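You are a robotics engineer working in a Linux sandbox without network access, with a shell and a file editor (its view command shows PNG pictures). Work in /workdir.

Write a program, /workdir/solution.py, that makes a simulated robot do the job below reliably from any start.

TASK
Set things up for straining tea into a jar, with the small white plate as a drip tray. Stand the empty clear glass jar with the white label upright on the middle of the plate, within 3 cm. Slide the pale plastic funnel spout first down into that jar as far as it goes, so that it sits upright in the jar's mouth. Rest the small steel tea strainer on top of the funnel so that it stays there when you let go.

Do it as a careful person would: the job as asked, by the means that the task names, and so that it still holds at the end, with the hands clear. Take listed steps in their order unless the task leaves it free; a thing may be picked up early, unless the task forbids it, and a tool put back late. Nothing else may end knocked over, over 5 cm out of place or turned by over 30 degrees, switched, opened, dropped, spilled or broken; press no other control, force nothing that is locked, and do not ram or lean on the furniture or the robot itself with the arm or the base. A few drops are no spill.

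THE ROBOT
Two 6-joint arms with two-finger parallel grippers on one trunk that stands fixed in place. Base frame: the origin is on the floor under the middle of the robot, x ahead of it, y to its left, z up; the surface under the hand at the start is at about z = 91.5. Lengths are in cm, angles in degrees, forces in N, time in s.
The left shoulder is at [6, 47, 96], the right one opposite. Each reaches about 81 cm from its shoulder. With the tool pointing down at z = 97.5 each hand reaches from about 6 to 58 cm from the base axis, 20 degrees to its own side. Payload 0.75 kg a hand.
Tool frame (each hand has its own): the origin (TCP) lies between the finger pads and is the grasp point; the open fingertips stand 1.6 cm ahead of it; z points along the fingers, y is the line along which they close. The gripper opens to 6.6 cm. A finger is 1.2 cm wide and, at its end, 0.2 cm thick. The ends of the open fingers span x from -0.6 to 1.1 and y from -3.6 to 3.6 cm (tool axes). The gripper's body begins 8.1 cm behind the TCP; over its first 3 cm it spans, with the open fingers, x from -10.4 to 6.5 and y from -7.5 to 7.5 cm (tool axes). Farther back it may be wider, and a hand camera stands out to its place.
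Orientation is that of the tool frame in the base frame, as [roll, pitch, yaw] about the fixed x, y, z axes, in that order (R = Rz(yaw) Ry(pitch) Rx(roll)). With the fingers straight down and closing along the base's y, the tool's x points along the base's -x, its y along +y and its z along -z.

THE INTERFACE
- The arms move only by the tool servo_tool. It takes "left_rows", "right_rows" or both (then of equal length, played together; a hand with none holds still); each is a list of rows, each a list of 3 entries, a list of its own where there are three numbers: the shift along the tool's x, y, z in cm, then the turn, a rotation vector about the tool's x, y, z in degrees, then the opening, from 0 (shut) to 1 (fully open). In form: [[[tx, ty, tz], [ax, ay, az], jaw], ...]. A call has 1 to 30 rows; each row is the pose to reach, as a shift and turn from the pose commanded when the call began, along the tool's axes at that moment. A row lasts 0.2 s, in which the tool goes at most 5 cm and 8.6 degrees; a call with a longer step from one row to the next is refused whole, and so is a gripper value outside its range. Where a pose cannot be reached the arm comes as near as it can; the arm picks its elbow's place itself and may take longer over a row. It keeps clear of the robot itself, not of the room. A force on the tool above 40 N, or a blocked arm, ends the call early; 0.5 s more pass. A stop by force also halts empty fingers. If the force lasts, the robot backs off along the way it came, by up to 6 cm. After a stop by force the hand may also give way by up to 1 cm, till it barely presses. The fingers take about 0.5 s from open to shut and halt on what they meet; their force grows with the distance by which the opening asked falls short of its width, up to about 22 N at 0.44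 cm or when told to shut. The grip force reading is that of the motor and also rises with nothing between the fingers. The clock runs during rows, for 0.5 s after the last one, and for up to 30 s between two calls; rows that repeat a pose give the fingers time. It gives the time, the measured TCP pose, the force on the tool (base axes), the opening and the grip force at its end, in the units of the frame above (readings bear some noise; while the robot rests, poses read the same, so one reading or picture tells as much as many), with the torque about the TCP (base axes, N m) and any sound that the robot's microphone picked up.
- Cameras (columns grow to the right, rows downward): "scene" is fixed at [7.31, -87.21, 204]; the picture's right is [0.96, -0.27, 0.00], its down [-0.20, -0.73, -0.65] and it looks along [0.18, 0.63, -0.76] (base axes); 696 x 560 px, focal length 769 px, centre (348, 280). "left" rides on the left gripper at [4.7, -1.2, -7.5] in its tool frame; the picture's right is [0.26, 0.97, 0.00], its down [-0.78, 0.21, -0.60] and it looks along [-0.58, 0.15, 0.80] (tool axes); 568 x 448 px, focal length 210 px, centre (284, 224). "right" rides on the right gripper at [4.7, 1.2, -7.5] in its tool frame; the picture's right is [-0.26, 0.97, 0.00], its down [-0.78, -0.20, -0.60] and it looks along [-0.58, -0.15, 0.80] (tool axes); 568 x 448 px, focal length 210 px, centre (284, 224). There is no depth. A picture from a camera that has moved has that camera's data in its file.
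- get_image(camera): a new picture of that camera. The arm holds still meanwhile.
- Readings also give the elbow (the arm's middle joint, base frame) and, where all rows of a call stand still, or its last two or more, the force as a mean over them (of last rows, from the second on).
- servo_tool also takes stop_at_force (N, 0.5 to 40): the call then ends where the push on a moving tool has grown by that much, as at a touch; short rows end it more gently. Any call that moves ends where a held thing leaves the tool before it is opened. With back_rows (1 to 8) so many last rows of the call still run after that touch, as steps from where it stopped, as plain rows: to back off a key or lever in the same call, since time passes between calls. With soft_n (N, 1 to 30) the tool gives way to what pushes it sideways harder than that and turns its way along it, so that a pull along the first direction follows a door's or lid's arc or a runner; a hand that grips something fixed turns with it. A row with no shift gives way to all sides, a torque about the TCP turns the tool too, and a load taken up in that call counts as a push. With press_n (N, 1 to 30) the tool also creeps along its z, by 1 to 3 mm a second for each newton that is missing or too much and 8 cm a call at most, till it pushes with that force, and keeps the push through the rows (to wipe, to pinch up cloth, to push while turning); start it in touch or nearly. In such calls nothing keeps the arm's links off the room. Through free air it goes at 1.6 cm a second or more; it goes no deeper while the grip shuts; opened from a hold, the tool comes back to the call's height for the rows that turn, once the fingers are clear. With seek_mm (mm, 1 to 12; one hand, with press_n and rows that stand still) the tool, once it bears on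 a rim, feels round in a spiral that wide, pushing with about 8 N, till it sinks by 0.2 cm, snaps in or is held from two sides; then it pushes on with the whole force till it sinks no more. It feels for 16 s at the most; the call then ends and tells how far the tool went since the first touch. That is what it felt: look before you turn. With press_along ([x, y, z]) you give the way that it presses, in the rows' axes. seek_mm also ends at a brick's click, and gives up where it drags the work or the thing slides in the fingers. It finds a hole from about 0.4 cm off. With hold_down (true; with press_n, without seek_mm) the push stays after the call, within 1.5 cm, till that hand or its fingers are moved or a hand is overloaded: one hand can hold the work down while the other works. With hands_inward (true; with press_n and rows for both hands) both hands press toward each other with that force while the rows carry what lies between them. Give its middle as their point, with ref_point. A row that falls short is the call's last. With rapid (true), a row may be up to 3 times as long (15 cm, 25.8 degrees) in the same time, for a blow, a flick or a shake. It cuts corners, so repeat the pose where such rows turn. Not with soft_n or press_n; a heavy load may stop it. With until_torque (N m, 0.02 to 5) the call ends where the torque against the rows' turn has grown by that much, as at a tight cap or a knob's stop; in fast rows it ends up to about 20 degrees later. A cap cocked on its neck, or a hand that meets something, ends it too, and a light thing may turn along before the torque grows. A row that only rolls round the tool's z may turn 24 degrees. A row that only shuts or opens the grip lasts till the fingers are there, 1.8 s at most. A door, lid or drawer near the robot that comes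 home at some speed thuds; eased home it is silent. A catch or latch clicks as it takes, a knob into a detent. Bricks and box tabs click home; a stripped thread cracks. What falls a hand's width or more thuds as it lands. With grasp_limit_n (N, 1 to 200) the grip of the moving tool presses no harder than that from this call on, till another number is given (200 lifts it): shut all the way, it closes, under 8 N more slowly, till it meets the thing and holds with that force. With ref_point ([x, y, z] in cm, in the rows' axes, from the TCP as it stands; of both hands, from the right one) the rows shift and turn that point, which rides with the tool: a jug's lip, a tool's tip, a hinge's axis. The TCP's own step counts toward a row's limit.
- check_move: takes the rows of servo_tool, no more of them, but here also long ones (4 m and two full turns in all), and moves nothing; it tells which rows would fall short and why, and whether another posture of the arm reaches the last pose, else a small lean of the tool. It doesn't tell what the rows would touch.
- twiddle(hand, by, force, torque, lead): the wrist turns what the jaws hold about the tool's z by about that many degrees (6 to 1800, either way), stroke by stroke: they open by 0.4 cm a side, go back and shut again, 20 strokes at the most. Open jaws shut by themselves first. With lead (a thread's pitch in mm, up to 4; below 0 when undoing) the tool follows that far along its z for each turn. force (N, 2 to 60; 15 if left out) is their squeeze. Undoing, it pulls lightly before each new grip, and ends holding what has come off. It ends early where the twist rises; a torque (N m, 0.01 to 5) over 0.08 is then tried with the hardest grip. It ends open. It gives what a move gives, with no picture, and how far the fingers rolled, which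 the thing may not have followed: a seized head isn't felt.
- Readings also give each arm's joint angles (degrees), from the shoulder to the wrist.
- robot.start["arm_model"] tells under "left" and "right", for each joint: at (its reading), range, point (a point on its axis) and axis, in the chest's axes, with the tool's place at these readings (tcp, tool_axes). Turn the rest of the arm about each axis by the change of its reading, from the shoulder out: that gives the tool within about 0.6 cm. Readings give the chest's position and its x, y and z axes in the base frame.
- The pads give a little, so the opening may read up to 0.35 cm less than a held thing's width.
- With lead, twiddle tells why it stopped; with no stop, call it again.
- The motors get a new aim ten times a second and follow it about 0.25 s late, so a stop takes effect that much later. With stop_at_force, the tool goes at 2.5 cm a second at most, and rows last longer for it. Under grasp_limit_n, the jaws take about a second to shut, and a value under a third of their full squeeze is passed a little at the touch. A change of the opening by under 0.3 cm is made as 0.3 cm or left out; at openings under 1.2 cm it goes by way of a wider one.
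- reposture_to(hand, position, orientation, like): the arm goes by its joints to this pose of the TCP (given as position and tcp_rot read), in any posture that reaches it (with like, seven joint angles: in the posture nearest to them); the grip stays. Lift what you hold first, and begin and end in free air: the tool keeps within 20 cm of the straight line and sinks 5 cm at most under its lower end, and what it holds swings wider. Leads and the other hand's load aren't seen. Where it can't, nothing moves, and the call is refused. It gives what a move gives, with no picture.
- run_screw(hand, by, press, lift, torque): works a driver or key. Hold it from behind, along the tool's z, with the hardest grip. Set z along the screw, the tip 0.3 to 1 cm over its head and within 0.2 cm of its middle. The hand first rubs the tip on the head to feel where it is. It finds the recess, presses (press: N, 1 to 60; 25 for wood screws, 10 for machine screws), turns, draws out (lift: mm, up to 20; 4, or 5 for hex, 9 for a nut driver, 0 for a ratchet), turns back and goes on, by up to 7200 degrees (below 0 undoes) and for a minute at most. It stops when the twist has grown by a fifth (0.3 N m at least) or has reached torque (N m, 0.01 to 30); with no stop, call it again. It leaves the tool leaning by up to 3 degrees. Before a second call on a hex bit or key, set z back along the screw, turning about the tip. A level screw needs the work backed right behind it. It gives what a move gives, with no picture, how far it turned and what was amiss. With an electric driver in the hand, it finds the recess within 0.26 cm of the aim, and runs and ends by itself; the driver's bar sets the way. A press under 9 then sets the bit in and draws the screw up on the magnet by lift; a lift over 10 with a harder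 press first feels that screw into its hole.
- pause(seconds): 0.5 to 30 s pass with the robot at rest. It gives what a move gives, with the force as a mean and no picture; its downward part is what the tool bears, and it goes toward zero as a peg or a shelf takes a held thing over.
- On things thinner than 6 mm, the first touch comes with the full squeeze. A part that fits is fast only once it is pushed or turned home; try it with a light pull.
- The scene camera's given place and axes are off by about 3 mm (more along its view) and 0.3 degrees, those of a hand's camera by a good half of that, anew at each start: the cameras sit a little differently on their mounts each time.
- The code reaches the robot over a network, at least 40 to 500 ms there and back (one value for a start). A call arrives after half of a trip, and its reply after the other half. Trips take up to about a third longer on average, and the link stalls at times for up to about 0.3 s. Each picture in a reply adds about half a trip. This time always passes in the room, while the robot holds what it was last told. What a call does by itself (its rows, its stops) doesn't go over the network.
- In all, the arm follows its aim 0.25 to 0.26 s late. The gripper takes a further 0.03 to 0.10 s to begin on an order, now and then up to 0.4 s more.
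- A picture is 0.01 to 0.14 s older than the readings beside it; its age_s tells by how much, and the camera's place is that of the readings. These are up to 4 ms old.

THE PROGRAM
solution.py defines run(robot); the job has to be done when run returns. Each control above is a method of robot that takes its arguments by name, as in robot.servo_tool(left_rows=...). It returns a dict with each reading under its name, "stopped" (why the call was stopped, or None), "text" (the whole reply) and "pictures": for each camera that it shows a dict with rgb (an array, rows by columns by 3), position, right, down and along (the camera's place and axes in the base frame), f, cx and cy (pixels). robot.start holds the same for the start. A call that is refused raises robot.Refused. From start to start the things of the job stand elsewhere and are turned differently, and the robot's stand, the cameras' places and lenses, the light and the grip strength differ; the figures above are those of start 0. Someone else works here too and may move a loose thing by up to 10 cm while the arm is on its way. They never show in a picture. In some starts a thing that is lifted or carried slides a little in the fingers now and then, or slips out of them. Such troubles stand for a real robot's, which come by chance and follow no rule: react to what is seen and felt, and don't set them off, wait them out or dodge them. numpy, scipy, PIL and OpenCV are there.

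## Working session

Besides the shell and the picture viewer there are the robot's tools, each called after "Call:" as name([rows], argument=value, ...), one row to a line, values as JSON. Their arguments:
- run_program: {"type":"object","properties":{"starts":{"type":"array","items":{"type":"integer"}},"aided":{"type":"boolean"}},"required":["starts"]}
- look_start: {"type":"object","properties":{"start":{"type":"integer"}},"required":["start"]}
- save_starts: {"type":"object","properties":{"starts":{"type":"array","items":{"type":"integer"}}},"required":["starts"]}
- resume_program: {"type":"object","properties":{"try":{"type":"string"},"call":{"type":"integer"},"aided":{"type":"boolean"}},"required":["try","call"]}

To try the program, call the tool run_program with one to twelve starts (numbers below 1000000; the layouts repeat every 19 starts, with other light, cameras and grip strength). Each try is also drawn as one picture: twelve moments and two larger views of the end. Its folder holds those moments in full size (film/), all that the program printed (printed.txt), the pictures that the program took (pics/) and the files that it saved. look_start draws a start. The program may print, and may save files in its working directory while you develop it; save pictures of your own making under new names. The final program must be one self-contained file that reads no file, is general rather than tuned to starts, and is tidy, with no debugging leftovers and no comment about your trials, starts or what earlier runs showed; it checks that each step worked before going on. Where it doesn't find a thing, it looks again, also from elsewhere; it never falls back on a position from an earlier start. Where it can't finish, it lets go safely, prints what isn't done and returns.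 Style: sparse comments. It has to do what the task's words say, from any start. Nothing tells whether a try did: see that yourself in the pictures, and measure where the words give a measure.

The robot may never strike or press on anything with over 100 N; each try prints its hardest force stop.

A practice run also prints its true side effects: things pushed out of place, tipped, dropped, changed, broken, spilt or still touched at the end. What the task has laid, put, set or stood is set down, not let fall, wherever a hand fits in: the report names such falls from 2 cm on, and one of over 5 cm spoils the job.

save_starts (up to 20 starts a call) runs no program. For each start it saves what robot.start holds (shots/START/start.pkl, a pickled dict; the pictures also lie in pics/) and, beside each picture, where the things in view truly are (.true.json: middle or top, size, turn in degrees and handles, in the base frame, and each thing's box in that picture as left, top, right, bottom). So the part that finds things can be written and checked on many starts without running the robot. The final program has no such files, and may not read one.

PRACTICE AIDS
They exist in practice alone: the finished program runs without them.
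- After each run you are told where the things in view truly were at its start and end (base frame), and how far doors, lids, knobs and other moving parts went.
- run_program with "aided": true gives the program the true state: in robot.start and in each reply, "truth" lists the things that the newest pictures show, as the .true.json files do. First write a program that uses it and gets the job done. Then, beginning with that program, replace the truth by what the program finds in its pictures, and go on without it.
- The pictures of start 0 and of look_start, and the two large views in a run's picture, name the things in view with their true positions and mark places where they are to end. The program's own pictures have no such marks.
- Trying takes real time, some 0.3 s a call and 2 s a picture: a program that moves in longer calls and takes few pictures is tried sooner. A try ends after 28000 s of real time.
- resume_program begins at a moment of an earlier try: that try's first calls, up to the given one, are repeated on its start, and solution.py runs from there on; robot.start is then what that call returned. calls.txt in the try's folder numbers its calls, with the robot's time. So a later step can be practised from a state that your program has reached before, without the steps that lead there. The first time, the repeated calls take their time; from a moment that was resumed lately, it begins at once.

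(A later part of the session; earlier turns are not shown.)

```bash
cd /workdir && ls runs && wc -l src/*.py && head -60 runs/010_start1/log.txt
```

```text
002_start0
003_start0
003_start13
004_start2
005_start2
006_start0
007_start0
008_start0
008_start2
009_start1
009_start2
009_start3
009_start4
009_start5
009_start6
009_start7
009_start8
009_start9
010_start1
   75 src/a_geom.py
  127 src/b_arm.py
  152 src/c_view.py
  144 src/d_shape.py
   86 src/e_things.py
  305 src/f_job.py
  139 src/x_aided.py
  173 src/x_aided2.py
   31 src/x_collect.py
   33 src/x_head.py
   28 src/x_jt.py
   55 src/x_log.py
   29 src/x_rec.py
 1377 total
go 1 left t2.9 n1 [ 17.85  60.12 109.37] err [-0.15  0.12 -0.63] slack 5.7 F [ 0. -2.  7.] o 6.6  
go 2 right t5.6 n1 [ 17.93 -60.04 109.85] err [-0.07 -0.04 -0.15] slack 5.7 F [ 8. -7.  9.] o 6.6  
go 4 right t6.8 n1 [ 18.   -59.95 110.03] err [0.   0.05 0.03] slack 5.7 F [ 4. -7.  5.] o 6.6  
go 5 left t10.5 n1 [ 34.24  30.09 115.37] err [ 0.24  0.09 -0.63] slack 7.8 F [-8.  6. -9.] o 6.6  
  pic 6 left 103 [ 3.47  2.67 -2.98  0.78  1.42 -0.18]
go 7 left t13.2 n1 [ 39.15  17.82 115.54] err [ 0.15 -0.18 -0.46] slack 5.4 F [-11.  12. -13.] o 6.6  
  pic 8 left 131 [ 3.91  2.02 -2.99  1.    1.43 -0.24]
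go 9 left t15.7 n1 [ 34.07   7.71 115.48] err [ 0.07 -0.29 -0.52] slack 2.4 F [-3.  5. -3.] o 6.6  
  pic 10 left 111 [ 3.87  1.12 -3.2   1.08  1.54 -0.3 ]
go 11 left t21.5 n1 [ 18.26  60.27 109.56] err [ 0.26  0.27 -0.44] slack 4.9 F [-3. -6. -7.] o 6.6  
go 12 right t25.2 n1 [ 33.99 -29.66 115.06] err [-0.01  0.34 -0.94] slack 7.8 F [-10.  -8. -10.] o 6.6  
  pic 13 right 126 [-3.13 -2.02  3.64  0.11  0.79  0.11]
go 14 right t27.7 n1 [ 39.16 -17.53 115.56] err [ 0.16  0.47 -0.44] slack 5.1 F [-14. -12. -15.] o 6.6  
  pic 15 right 114 [-2.58 -2.5   3.42  0.05  0.88  0.03]
go 16 right t30.2 n1 [ 34.05  -7.47 115.57] err [ 0.05  0.53 -0.43] slack 2.4 F [-14. -20. -18.] o 6.6  
  pic 17 right 108 [-1.81 -2.9   3.26 -0.02  0.99  0.07]
go 18 right t36.0 n1 [ 18.53 -60.15 109.23] err [ 0.53 -0.15 -0.77] slack 5.3 F [-7.  9. -8.] o 6.6  
  search True [3.9, 0.12, 0.12, 0.11, 0.02] [0.55 0.65 0.88 0.31 0.41 0.72 0.38] plate [40.97  5.93 90.96] yaw 0 up [0. 0.] | d [-0.03  0.93 -0.04] yaw -90.0 tilt 0 3s
  search True [1.1, 0.28, 0.27, 0.17, 0.13] [0.16 0.26 0.3  0.   0.   0.14 0.24] jar [47.95 23.62 91.21] yaw 61 up [0. 0.] | d [0.15 1.02 0.21] yaw 62.0 tilt 0 5s
  search True [2.88, 0.05, 0.04, 0.01, -0.19] [0.   0.   0.95 0.06 0.67 0.6  0.59] funnel [ 46.04 -12.29 105.96] yaw 0 up [0. 0.] | d [0.04 0.71 0.16] yaw -90.0 tilt 0 4s
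  search True [0.82, 0.81, 0.81, 0.21, 0.15] [0.43 0.12 0.   0.   0.09 0.   0.17] strainer [35.72 27.88 94.52] yaw -84 up [-2. 14.] | d [ 0.19  1.26 -0.17] yaw -83.0 tilt 0 7s
go 20 right t56.1 n1 [ 18.28 -60.46 109.5 ] err [ 0.28 -0.46 -0.5 ] slack 5.3 F [-0. -3. -9.] o 6.6  
go 21 left t61.2 n1 [ 46.65  26.5  113.98] err [ 0.4   0.05 -1.35] slack 3.2 F [-18.   9. -14.] o 6.6  
  pic 22 left 106 [ 2.39  2.56 -3.8   0.68  1.24 -0.22]
  search True [0.8, 0.79, 0.74, -0.01, -0.05, -0.18] [0.55 0.26] jar [47.89 23.76 91.21] yaw 67 up [-0. -0.] | d [0.07 1.15 0.21] yaw 62.0 tilt 0 1s
PLAN jar left [ 0.16  3.4  11.1 ] z [-0.3  -0.06 -0.95] 0s
go 24 right t64.8 n1 [ 18.06 -60.04 110.14] err [ 0.06 -0.04  0.14] slack 5.3 F [ 6. -4. -2.] o 6.6  
go 25 left t67.7 n1 [ 48.93  24.82 109.07] err [ 1.44 -0.93 -1.81] slack -2.2 F [ 25. -12.  10.] o 6.6 stopped in row 12 (left hand): the force on the tool passed its limit at 40 N (the readings are from after the stop); the commanded pose is now the measured one 
!! MISHAP in move stopped in row 12 (left hand): the force on the tool passed its limit at 40 N (the readings are from after the stop); the commanded pose is now the measured one
go 26 right t68.9 n1 [ 17.96 -59.89 109.88] err [-0.04  0.11 -0.12] slack 5.3 F [ 3. -2.  9.] o 6.6  
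go 27 left t71.8 n1 [ 45.61  26.91 116.16] err [-0.57  0.33  0.83] slack 3.3 F [20. -9. 14.] o 6.6  
  pic 28 left 94 [ 2.59  2.62 -3.71  0.72  1.25 -0.3 ]
  search True [0.81, 0.8, 0.75, -0.04, -0.04, -0.16] [0.54 0.26] jar [47.92 23.7  91.25] yaw 67 up [-0.  0.] | d [0.1  1.12 0.25] yaw 62.0 tilt 0 1s
PLAN jar left [ 0.16  3.4  11.1 ] z [-0.3  -0.06 -0.95] 0s
go 30 right t75.4 n1 [ 17.97 -60.   109.96] err [-0.03 -0.   -0.04] slack 5.3 F [ -4.   8. -10.] o 6.6  
go 31 left t78.5 n1 [ 48.28  25.39 111.99] err [ 0.79 -0.39  1.08] slack -2.2 F [ 25. -11.  12.] o 6.6 stopped in row 13 (left hand): the force on the tool passed its limit at 40 N (the readings are from after the stop); the commanded pose is now the measured one 
!! MISHAP in move stopped in row 13 (left hand): the force on the tool passed its limit at 40 N (the readings are from after the stop); the commanded pose is now the measured one
go 32 right t79.6 n1 [ 18.   -60.04 110.03] err [ 0.   -0.04  0.03] slack 5.3 F [-0. -1.  0.] o 6.6  
go 33 left t82.5 n1 [ 45.66  26.81 115.95] err [-0.54  0.26  0.58] slack 3.3 F [17. -7. 11.] o 6.6  
  pic 34 left 95 [ 2.59  2.59 -3.71  0.72  1.23 -0.26]
  search True [0.81, 0.81, 0.8, -0.03, -0.04, -0.15] [0.55 0.26] jar [47.92 23.74 91.23] yaw 66 up [-0. -0.] | d [0.1  1.12 0.23] yaw 62.0 tilt 0 1s
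PLAN jar left [ 0.16  3.4  11.1 ] z [-0.3  -0.05 -0.95] 0s
go 36 right t86.1 n1 [ 18.08 -59.93 110.04] err [0.08 0.07 0.04] slack 5.3 F [ 3. -4.  5.] o 6.6  
go 37 left t89.2 n1 [ 48.2   25.15 111.84] err [ 0.67 -0.55  0.94] slack -2.2 F [ 26. -12.  13.] o 6.6 stopped in row 13 (left hand): the force on the tool passed its limit at 40 N (the readings are from after the stop); the commanded pose is now the measured one 
!! MISHAP in move stopped in row 13 (left hand): the force on the tool passed its limit at 40 N (the readings are from after the stop); the commanded pose is now the measured one
go 38 right t90.2 n1 [ 18.05 -59.91 109.99] err [ 0.05  0.09 -0.01] slack 5.3 F [1. 0. 4.] o 6.6  
go 39 left t93.2 n1 [ 45.92  26.73 115.85] err [-0.29  0.18  0.49] slack 3.3 F [20. -8. 15.] o 6.6  
  pic 40 left 96 [ 2.55  2.7  -3.71  0.77  1.26 -0.29]
  search True [0.79, 0.79, 0.76, -0.05, -0.09, -0.09] [0.53 0.26] jar [47.88 23.74 91.24] yaw 66 up [ 0. -0.] | d [0.09 1.13 0.24] yaw 62.0 tilt 0 2s
PLAN jar left [ 0.16  3.4  11.1 ] z [-0.3  -0.05 -0.95] 0s
go 42 right t96.8 n1 [ 17.98 -60.1  109.92] err [-0.02 -0.1  -0.08] slack 5.3 F [ 3. -3.  5.] o 6.6  
go 43 left t99.9 n1 [ 48.4   25.06 111.63] err [ 0.81 -0.66  0.72] slack -2.3 F [ 25. -11.  13.] o 6.6 stopped in row 12 (left hand): the force on the tool passed its limit at 40 N (the readings are from after the stop); the commanded pose is now the measured one 
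!! MISHAP in move stopped in row 12 (left hand): the force on the tool passed its limit at 40 N (the readings are from after the stop); the commanded pose is now the measured one
go 44 right t100.9 n1 [ 17.94 -60.06 109.91] err [-0.06 -0.06 -0.09] slack 5.3 F [-3.  1. -8.] o 6.6  
go 45 left t103.8 n1 [ 45.96  26.78 115.89] err [-0.23  0.22  0.53] slack 3.4 F [21. -9. 14.] o 6.6  
  pic 46 left 94 [ 2.6   2.58 -3.72  0.73  1.24 -0.3 ]
  search True [0.81, 0.81, 0.79, 0.72, -0.05, -0.06] [0.55 0.26] jar [47.89 23.72 91.26] yaw 66 up [-0.  0.] | d [0.09 1.12 0.26] yaw 62.0 tilt 0 1s
PLAN jar left [ 0.16  3.4  11.1 ] z [-0.3  -0.06 -0.95] 0s
go 48 right t107.4 n1 [ 17.98 -60.   110.05] err [-0.02 -0.    0.05] slack 5.3 F [ -4.   2. -10.] o 6.6  
go 49 left t110.5 n1 [ 48.76  24.93 111.96] err [ 1.2  -0.81  1.04] slack -2.3 F [-12.   3. -18.] o 6.6 stopped in row 12 (left hand): the force on the tool passed its limit at 40 N (the readings are from after the stop); the commanded pose is now the measured one 
```

```bash
cd /workdir && cat src/a_geom.py src/b_arm.py
```

```text
from itertools import product

import cv2
import numpy as np
from scipy.optimize import least_squares
from scipy.spatial.transform import Rotation

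UP = np.array([0.0, 0.0, 1.0])


def unit(v):
    return np.asarray(v, float) / np.linalg.norm(v)


def turn(vec):
    return cv2.Rodrigues(np.radians(np.asarray(vec, float)))[0]


def turn_of(rot):
    return Rotation.from_matrix(rot).as_rotvec(degrees=True)


def heading(deg):
    return np.array([np.cos(np.radians(deg)), np.sin(np.radians(deg)), 0.0])


def bearing(v):
    return np.degrees(np.arctan2(v[1], v[0]))


def wrap(deg, period=360):
    return (deg + period / 2) % period - period / 2


def swing(a, b):
    """Smallest rotation vector that takes direction a to b."""
    axis = np.cross(a, b)
    size = np.linalg.norm(axis)
    return axis / max(size, 1e-9) * np.degrees(np.arctan2(size, np.dot(a, b)))


def pose(place=(0, 0, 0), rot=np.eye(3)):
    out = np.eye(4)
    out[:3, :3], out[:3, 3] = rot, place
    return out


def inverse(frame):
    return pose(-frame[:3, :3].T @ frame[:3, 3], frame[:3, :3].T)


def apply(frame, points):
    return np.asarray(points, float) @ frame[:3, :3].T + frame[:3, 3]


def shifted(frame, by):
    return pose(frame[:3, 3] + by, frame[:3, :3])


def backed(tool, by):
    return shifted(tool, -by * tool[:3, 2])


def tilt(frame):
    return np.linalg.norm(swing(frame[:3, 2], UP))


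def apart(frame, other):
    """Distance between two poses, seen from above."""
    return np.linalg.norm((frame - other)[:2, 3])


def tool_rot(towards, lean=0.0, spin=0.0):
    """Fingers down, then leaning towards a bearing, then spun about themselves."""
    return turn([0, 0, towards]) @ turn([0, 180 - lean, 0]) @ turn([0, 0, spin])


class Arm:
    """One arm. Poses are true ones: the error of its readings, found by its camera, is allowed for."""

    FRICTION_LAG = np.array([0.15, 0.75, 0.55, 0.1, 0.25, 0.1])
    BODY = [(0, 0, -11.5, 4), (0, 0, -17, 4), (0, 5, -10.5, 2.8), (0, -5, -10.5, 2.8), (5, 0, -10, 3), (-5, 0, -11.5, 3), (-10, 0, -12, 3.2)]

    def __init__(self, robot, side):
        self.robot, self.side = robot, side
        model = robot.start["arm_model"][side]
        points = np.array(model["point"])
        self.shoulder = points[1] + robot.start["chest position"]
        self.upper = np.linalg.norm(points[3] - points[1])
        self.fore = np.linalg.norm(points[5] - points[3])
        self.hand = np.linalg.norm(model["tcp"] - points[5])
        self.jaw, self.error, self.lag = 1.0, np.zeros(6), np.zeros(6)
        self.take(robot.start)

    def take(self, reply):
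        rot = Rotation.from_euler("xyz", reply[self.side + "_tcp_rot"], degrees=True)
        self.read = pose(reply[self.side + "_position"], rot.as_matrix())
        self.base, self.opening = self.read, reply[self.side + "_opening"]
        self.reply = reply

    @property
    def tool(self):
        return nudged(self.read, self.error, self.read[:3, 3])

    def as_read(self, tool):
        return nudged(tool, -self.error, tool[:3, 3])

    def to_wrist(self, tool):
        return tool[:3, 3] - self.hand * tool[:3, 2] - self.shoulder

    def joints(self, tool):
        to_wrist = self.to_wrist(tool)
        span = min(np.linalg.norm(to_wrist), self.upper + self.fore - 0.01)
        rise = np.degrees(np.arctan2(np.hypot(*to_wrist[:2]), to_wrist[2]))
        upper = rise - np.degrees(np.arccos((span ** 2 + self.upper ** 2 - self.fore ** 2) / (2 * span * self.upper)))
        fore = rise + np.degrees(np.arccos((span ** 2 + self.fore ** 2 - self.upper ** 2) / (2 * span * self.fore)))
        local = turn([0, -fore, 0]) @ turn([0, 0, -bearing(to_wrist)]) @ tool[:3, :3]
        bend = np.degrees(np.arccos(np.clip(local[2, 2], -1, 1)))
        return np.array([bearing(to_wrist), upper, fore - upper, bearing(local[:, 2]), bend, bearing(local[2] * [-1, 1, 0])])

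    def links(self, joints):
        """The elbow's and the wrist's place, and the tool's pose."""
        rot = turn(UP * joints[0]) @ turn([0, joints[1], 0])
        elbow = self.shoulder + self.upper * rot[:, 2]
        rot = rot @ turn([0, joints[2], 0])
        wrist = elbow + self.fore * rot[:, 2]
        rot = rot @ turn(UP * joints[3]) @ turn([0, joints[4], 0]) @ turn(UP * joints[5])
        return elbow, wrist, pose(wrist + self.hand * rot[:, 2], rot)

    def balls(self, tool):
        """Balls that fill the hand at this pose: place and radius."""
        half = 3.3 * self.jaw
        fingers = [(0, side * (half + out), z, radius) for side in (1, -1) for out, z, radius in ((0.1, 1.1, 0.5), (0.9, -1.7, 1.2), (2, -5.5, 2.4))]
        local = np.array(fingers + self.BODY)
        return np.c_[apply(tool, local[:, :3]), local[:, 3]]

    def bulk(self):
        """Balls that fill the whole arm as it stands."""
        elbow, wrist, _ = self.links(self.joints(self.read))
        along = np.vstack([np.linspace(self.shoulder, elbow, 8), np.linspace(elbow, wrist, 8)])
        return np.vstack([self.balls(self.tool), np.c_[along, np.full(len(along), 4.0)]])

    def slack(self, tool):
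        """How far a pose is from the nearest limit, roughly in cm; below zero it is out of reach."""
        tool = self.as_read(tool)
        _, _, elbow, roll, bend, spin = self.joints(tool)
        spare = self.upper + self.fore - 0.8 - np.linalg.norm(self.to_wrist(tool))
        return min(spare, min(135 - elbow, 124 - bend, bend - 18, 171 - abs(spin), 120 - abs(roll)) / 4)

    def between(self, start, goal, speed):
        """Poses along a straight line, turning about the vertical the way that the wrist allows."""
        change = goal[:3, :3] @ start[:3, :3].T
        tip = swing(change.T @ UP, UP)
        yaw = turn_of(change @ turn(tip).T)[2]
        shift = goal[:3, 3] - start[:3, 3]
        options = []
        for angle in (yaw, yaw - np.copysign(360, yaw)):
            count = int(max(np.linalg.norm(shift) / speed, (abs(angle) + np.linalg.norm(tip)) / min(3 * speed, 6))) + 1
            path = [pose(start[:3, 3] + shift * t, turn(UP * angle * t) @ turn(tip * t) @ start[:3, :3])
                    for t in np.arange(1, count + 1) / count]
            jump = np.abs(np.diff([self.joints(self.as_read(p))[5] for p in [start] + path])).max()
            if jump < 90:
                return path
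            options.append((jump, path))
        return min(options, key=lambda option: option[0])[1]

    def play(self, path, touching=False, **options):
        """Follows the poses, leading each joint by what friction holds it back."""
        last = self.joints(self.base)
        base, lag, aims = self.base, self.lag, []
        for tool in path:
            tool = self.as_read(tool)
            now = self.joints(tool)
            lag = np.clip(lag + np.clip(3 * wrap(now - last), -0.8, 0.8), -self.FRICTION_LAG, self.FRICTION_LAG)
            aims.append(self.links(now + lag - self.lag)[2] @ inverse(self.links(now)[2]) @ tool)
            last = now
        for first in range(0, len(aims), 30):
            steps = [inverse(base) @ aim for aim in aims[first:first + 30]]
            rows = [[s[:3, 3].tolist(), turn_of(s[:3, :3]).tolist(), float(self.jaw)] for s in steps]
            self.take(self.robot.servo_tool(**{self.side + "_rows": rows}, **options))
            if self.reply["stopped"]:
                self.lag = np.zeros(6)
                return False
            base = base @ steps[-1]
        if touching:
            self.base = tool
        self.lag = np.clip(lag + wrap(last - self.joints(self.base)), -self.FRICTION_LAG, self.FRICTION_LAG)
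        return True

    def go(self, *goals, speed=3.0, within=None, **options):
        path, last = [], self.tool
        for goal in goals:
            path += self.between(last, goal, speed)
            last = goal
        done, before = self.play(path + [last], **options), np.inf
        while done and within and within < (miss := np.linalg.norm((self.tool - last)[:3, 3])) < 0.8 * before:
            done, before = self.play(self.between(self.tool, last, min(speed, 1.0)) + [last], **options), miss
        return done

    def grip(self, jaw, **options):
        self.jaw = jaw
        return self.play([self.tool] * 3, **options)
```

```bash
cd /workdir && cat src/f_job.py
```

```text
class Mishap(Exception):
    """A step went wrong and may be tried again."""


class Eyes:
    """Takes pictures, all in the scene camera's frame, and finds things in them."""

    def __init__(self, robot, arms):
        self.robot, self.arms = robot, arms
        self.reference = grain(self.scene())[0]

    def scene(self):
        view = View(self.robot.get_image(camera="scene")["pictures"]["scene"])
        for arm in self.arms:
            view.hide_balls(arm.bulk())
        return view

    def hand(self, arm):
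        view = View(self.robot.get_image(camera=arm.side)["pictures"][arm.side], arm.read[:3, 3], arm.error)
        view.hide_fingers(arm.side, arm.opening)
        view.sure = locate_camera(view, self.reference) >= 20
        if view.sure:
            arm.error = view.change
        view.correct(arm.error)
        return view

    def search(self, thing, views, reach, least=0.4):
        """Looks for the thing within reach of where it was. True if one pose stands out."""
        was = np.array([40, 0, 0]) if thing.pose is None else thing.pose[:3, 3]
        found = peaks(thing.shape, views, scatter(thing.rest, was, reach, thing.headings), thing.freedom)
        if thing.pose is not None:
            found.append(refine(thing.shape, views, thing.pose, np.maximum(thing.freedom, [2, 2, 0, 0, 0, 0.3]), hold=0.005))
        best, score = max(found, key=lambda one: one[1])
        rival = max([other for frame, other in found if thing.shape.gap(frame, best) > 2.5], default=0)
        if score < least or score < 1.3 * rival:
            return False
        thing.pose = best
        return True

    def follow(self, thing, views, freedom, least=0.1, about=None):
        """Corrects the thing's pose by a little. False if the views do not show it there."""
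        frame, score = refine(thing.shape, views, thing.pose, freedom, about=about, hold=0.004)
        if score >= least:
            thing.pose = frame
        return score >= least


class Job:
    def __init__(self, robot):
        self.robot = robot
        self.arms = self.left, self.right = Arm(robot, "left"), Arm(robot, "right")
        self.plate, self.jar, self.funnel, self.strainer, self.tumbler = Plate(), Jar(), Funnel(), Strainer(), Tumbler()
        self.things = self.plate, self.jar, self.funnel, self.strainer
        self.back, self.held, self.eyes = 52.0, None, None

    def other(self, arm):
        return self.left if arm is self.right else self.right

    def nearer(self, place):
        return min(self.arms, key=lambda arm: np.linalg.norm(place - arm.shoulder))

    def room(self, balls, but=None):
        """Clearance from the counter, the things, and whatever stands behind them."""
        x, _, z, radius = balls.T
        gaps = [(z - radius - COUNTER).min(), (np.maximum(self.back - x, z - COUNTER - 22) - radius).min()]
        return min(gaps + [thing.room(balls) for thing in (*self.things, self.tumbler) if thing is not but and thing.pose is not None])

    def move(self, arm, *goals, **options):
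        done = arm.go(*goals, **options)
        if self.held and arm.jaw == 0 and arm.opening < self.held.widths[0]:
            raise Mishap(f"the {self.held.name} slipped")
        if not done:
            raise Mishap(arm.reply["stopped"])

    def travel(self, arm, goal, grip=None, speed=3.5, within=None):
        """Goes to the goal by the lowest path that is clear and within reach."""
        def room(tool):
            balls = arm.balls(tool) if grip is None else np.vstack([arm.balls(tool), self.held.balls(tool @ inverse(grip))])
            return self.room(balls, self.held)

        def raised(tool, level):
            tool = shifted(tool, UP * max(level - tool[2, 3], 0))
            for _ in range(8):
                if arm.slack(tool) < 0.5 and np.linalg.norm(arm.to_wrist(tool)) > 40:
                    tool = shifted(tool, -heading(bearing(arm.to_wrist(tool))))
            return tool

        def merit(route):
            path = [tool for start, end in zip([arm.tool] + route, route) for tool in arm.between(start, end, 2)]
            return min(min(map(room, path)) - needed, 2 * min(map(arm.slack, path)), 0)

        needed = min(2.5, room(arm.tool) - 0.3, room(goal) - 0.3)
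        top = max(arm.tool[2, 3], goal[2, 3])
        routes = [[goal]] + [[raised(arm.tool, top + extra), raised(goal, top + extra), goal] for extra in (0, 3, 6, 10, 14)]
        self.move(arm, *max(routes, key=merit), speed=speed, within=within)

    def park(self, arm):
        side = np.sign(arm.shoulder[1])
        arm.jaw = 1
        self.travel(arm, pose([18, 60 * side, 110], tool_rot(50 * side)), speed=4.5)

    def watch(self, arm, place, around=0, lean=5, far=17):
        """Points the open hand, and so its camera, at a place."""
        def merit(tool):
            return min(arm.slack(tool), 1) + min(self.room(arm.balls(tool)), 3) - 0.02 * tilt(tool @ turn_over) - 0.01 * abs(tool[2, 3] - place[2] - far)

        arm.jaw, turn_over = 1, pose(rot=tool_rot(0))
        options = [backed(pose(place, tool_rot(bearing(place - arm.shoulder) + around, lean + more)), far + back)
                   for more in range(0, 50, 5) for back in (0, 4, 8)]
        self.travel(arm, max(options, key=merit))

    def survey(self, things):
        """Looks over the whole counter with all cameras."""
        views = []
        for arm in self.arms:
            self.park(self.other(arm))
            side = np.sign(arm.shoulder[1])
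            for x, y, towards in ((34, 30, -15), (39, 18, -30), (34, 8, -50)):
                self.travel(arm, pose([x, y * side, COUNTER + 25], tool_rot(towards * side, 15)))
                views.append(self.eyes.hand(arm))
        self.park(self.right)
        views = [view for view in views if view.sure] + [self.eyes.scene()]
        return [thing for thing in things if not self.eyes.search(thing, views, 99)]

    def find(self, thing):
        """Looks for the thing near where it was, then everywhere."""
        place = apply(thing.pose, thing.shape.middle)
        arm, views = self.nearer(place), []
        self.park(self.other(arm))
        for around in (-30, 25):
            self.watch(arm, place, around, far=19)
            views.append(self.eyes.hand(arm))
            if self.eyes.search(thing, views + [self.eyes.scene()], 14, least=0.5):
                return
        if self.survey([thing]):
            raise Mishap(f"the {thing.name} is nowhere to be seen")

    def best_way(self, arm, thing, target, grip, start):
        """The merit and the poses of the best way to the thing's place, for a hand that starts at this pose."""
        def merit(cost, poses):
            turning = np.linalg.norm(turn_of(poses[0][:3, :3] @ grip[:3, :3] @ start[:3, :3].T))
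            return min(2, *(arm.slack(frame @ grip) for frame in poses)) - cost - 0.005 * turning

        def faces(poses):
            return arm.slack(poses[-1] @ grip) > 0

        options = [(merit(cost, poses), poses) for cost, poses in thing.ways(target.pose, arm) if faces(poses)]
        return max(options, key=lambda option: option[0], default=(-9, None))

    def best_grip(self, thing, target):
        """The arm and the grip that serve both to take the thing and to put it in its place."""
        options = []
        for arm, (cost, grip) in product(self.arms, thing.grips()):
            tool, arm.jaw = thing.pose @ grip, thing.jaw
            slack = min(arm.slack(tool), arm.slack(backed(tool, 4)), arm.slack(shifted(tool, UP * thing.lift)), 2)
            room = min(self.room(arm.balls(backed(tool, back))[2:], thing) for back in (0, 4))
            arm.jaw = 1
            if slack > 0 and room > 0:
                options.append((slack + min(room, 2) - cost, arm, grip))
        best = -np.inf, None, None
        for merit, arm, grip in sorted(options, key=lambda option: -option[0]):
            if merit + 2 > best[0]:
                onward, way = self.best_way(arm, thing, target, grip, thing.pose @ grip)
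                if way and merit + onward > best[0]:
                    best = merit + onward, arm, grip
        if best[1] is None:
            raise Mishap(f"the {thing.name} is out of reach")
        return best[1:]

    def confirm(self, arm, thing):
        """Checks from close by that the thing is still there, and makes its pose fit this hand's view."""
        was, view = thing.pose, self.eyes.hand(arm)
        self.eyes.search(thing, [view, self.eyes.scene()], 12, least=0.25)
        if thing.shape.gap(thing.pose, was) > 1.5 or not self.eyes.follow(thing, [view], thing.freedom, least=0.08):
            raise Mishap(f"the {thing.name} is not where it was")

    def take(self, thing, target):
        """Picks the thing up. Gives the arm and the tool's pose in the thing's frame."""
        arm, grip = self.best_grip(thing, target)
        self.park(self.other(arm))
        self.travel(arm, backed(thing.pose @ grip, 9))
        self.confirm(arm, thing)
        arm.jaw = thing.jaw
        for _ in range(3):
            self.move(arm, backed(thing.pose @ grip, 3.8), speed=2, within=0.3)
            self.confirm(arm, thing)
            if np.linalg.norm((arm.tool - backed(thing.pose @ grip, 3.8))[:3, 3]) < 0.8:
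                break
        goal = thing.pose @ grip
        self.move(arm, backed(goal, 3), goal, speed=1, touching=True)
        if np.linalg.norm((arm.tool - goal)[:3, 3]) > 1.2:
            raise Mishap(f"the fingers met the {thing.name} too soon")
        arm.base = arm.read
        self.move(arm, goal, speed=1, within=0.25)
        arm.grip(0)
        if not thing.widths[0] < arm.opening < thing.widths[1]:
            raise Mishap(f"the fingers missed the {thing.name}")
        self.held, grip = thing, inverse(thing.pose) @ arm.tool
        self.move(arm, shifted(arm.tool, UP * thing.lift), speed=1.2, within=0.6)
        return arm, self.check_hold(arm, grip, self.eyes.hand(arm))

    def check_hold(self, arm, grip, view):
        """The grip as the hand's own camera sees it."""
        self.held.pose = arm.tool @ inverse(grip)
        self.eyes.follow(self.held, [view], (5, 5, 5, 0.3, 0.3, 0.3), about=grip[:3, 3])
        return inverse(self.held.pose) @ arm.tool

    def check_both(self, arm, grip, target):
        """Looks at the held thing and at its target with all cameras. Gives the grip."""
        own = self.eyes.hand(arm)
        grip = self.check_hold(arm, grip, own)
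        views = [view for view in (own, self.eyes.hand(self.other(arm)), self.eyes.scene()) if view.sure]
        if not self.eyes.follow(target, views, target.freedom, least=0.25) and not self.eyes.search(target, views, 14):
            raise Mishap(f"the {target.name} is not where it was")
        self.eyes.follow(self.held, views, (2, 2, 2, 0.5, 0.5, 0.3), about=grip[:3, 3])
        return inverse(self.held.pose) @ arm.tool

    def put(self, thing, target):
        """Takes the thing to its place on the target, checking at each stage, and lets go."""
        arm, grip = self.take(thing, target)
        self.watch(self.other(arm), np.r_[target.pose[:2, 3], COUNTER + 7], lean=40, far=22)
        for _ in range(4):
            way = self.best_way(arm, thing, target, grip, arm.tool)[1]
            if way is None:
                raise Mishap(f"the {target.name} is out of reach")
            self.travel(arm, way[0] @ grip, grip, speed=1.3, within=0.3)
            was = target.pose
            grip = self.check_both(arm, grip, target)
            if apart(target.pose, was) < 1.5:
                break
        way = self.best_way(arm, thing, target, grip, arm.tool)[1]
        if len(way) > 2:
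            self.move(arm, *(frame @ grip for frame in way[:-1]), speed=0.9, within=0.25)
            was = target.pose
            grip = self.check_both(arm, grip, target)
            way = [shifted(frame, (target.pose - was)[:3, 3]) for frame in way]
        self.move(arm, way[-2] @ grip, way[-1] @ grip, speed=0.5, touching=True)
        thing.pose = way[-1]
        self.release(arm)
        self.watch(arm, np.r_[target.pose[:2, 3], COUNTER + 7], lean=40, far=22)

    def release(self, arm):
        arm.grip(self.held.jaw if self.held else max(arm.jaw, 0.5))
        self.held = None
        arm.go(backed(arm.tool, 5.5), speed=1.2)

    def review(self, things):
        """Looks at the stack from both sides, and elsewhere for what is missing from it."""
        views = [view for view in (*map(self.eyes.hand, self.arms), self.eyes.scene()) if view.sure]
        missing = [thing for thing in things if not self.eyes.follow(thing, views, np.maximum(thing.freedom, (2, 2, 0, 0.4, 0.4, 0.3)), least=0.2)]
        for thing in missing:
            self.find(thing)

    def undone(self):
        """The steps still to do: each a thing, what it goes on, and the words for it."""
        plate, jar, funnel, strainer = (thing.pose for thing in self.things)
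        steps = [(self.jar, self.plate, "the jar is not on the plate"), (self.funnel, self.jar, "the funnel is not in the jar"),
                 (self.strainer, self.funnel, "the strainer is not on the funnel")]
        if any(frame is None for frame in (plate, jar, funnel, strainer)):
            return steps
        if apart(jar, plate) > 2.2 or tilt(jar) > 10:
            return steps
        if apart(funnel, jar) > 1.5 or abs(funnel[2, 3] - jar[2, 3] - FUNNEL_SEAT) > 1.2 or tilt(funnel) > 10:
            return steps[1:]
        if apart(strainer, funnel) > 2.5 or abs(strainer[2, 3] - funnel[2, 3]) > 2:
            return steps[2:]
        return []

    def work(self):
        for arm in self.arms:
            self.park(arm)
        self.eyes = Eyes(self.robot, self.arms)
        missing = self.survey(self.things)
        if missing and (missing := self.survey(missing)):
            raise Mishap(f"the {missing[0].name} is nowhere to be seen")
        self.tumbler.pose = pose(np.r_[self.funnel.pose[:2, 3], COUNTER])
        self.back = max(thing.pose[0, 3] for thing in self.things) + 11
        for _ in range(10):
            if not self.undone():
                return
            thing, target, _ = self.undone()[0]
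            try:
                self.find(thing)
                self.put(thing, target)
                self.review(self.things[:self.things.index(thing) + 1])
            except Mishap as mishap:
                print(f"Trying again: {mishap}.")
                for arm in self.arms:
                    if arm.jaw < 1:
                        self.release(arm)
                        arm.jaw = 1


def run(robot):
    job = Job(robot)
    try:
        job.work()
    except (Mishap, robot.Refused) as trouble:
        print(f"Stopping: {trouble}.")
    for arm in job.arms:
        job.park(arm)
    for _, _, words in job.undone():
        print(f"Not done: {words}.")
```

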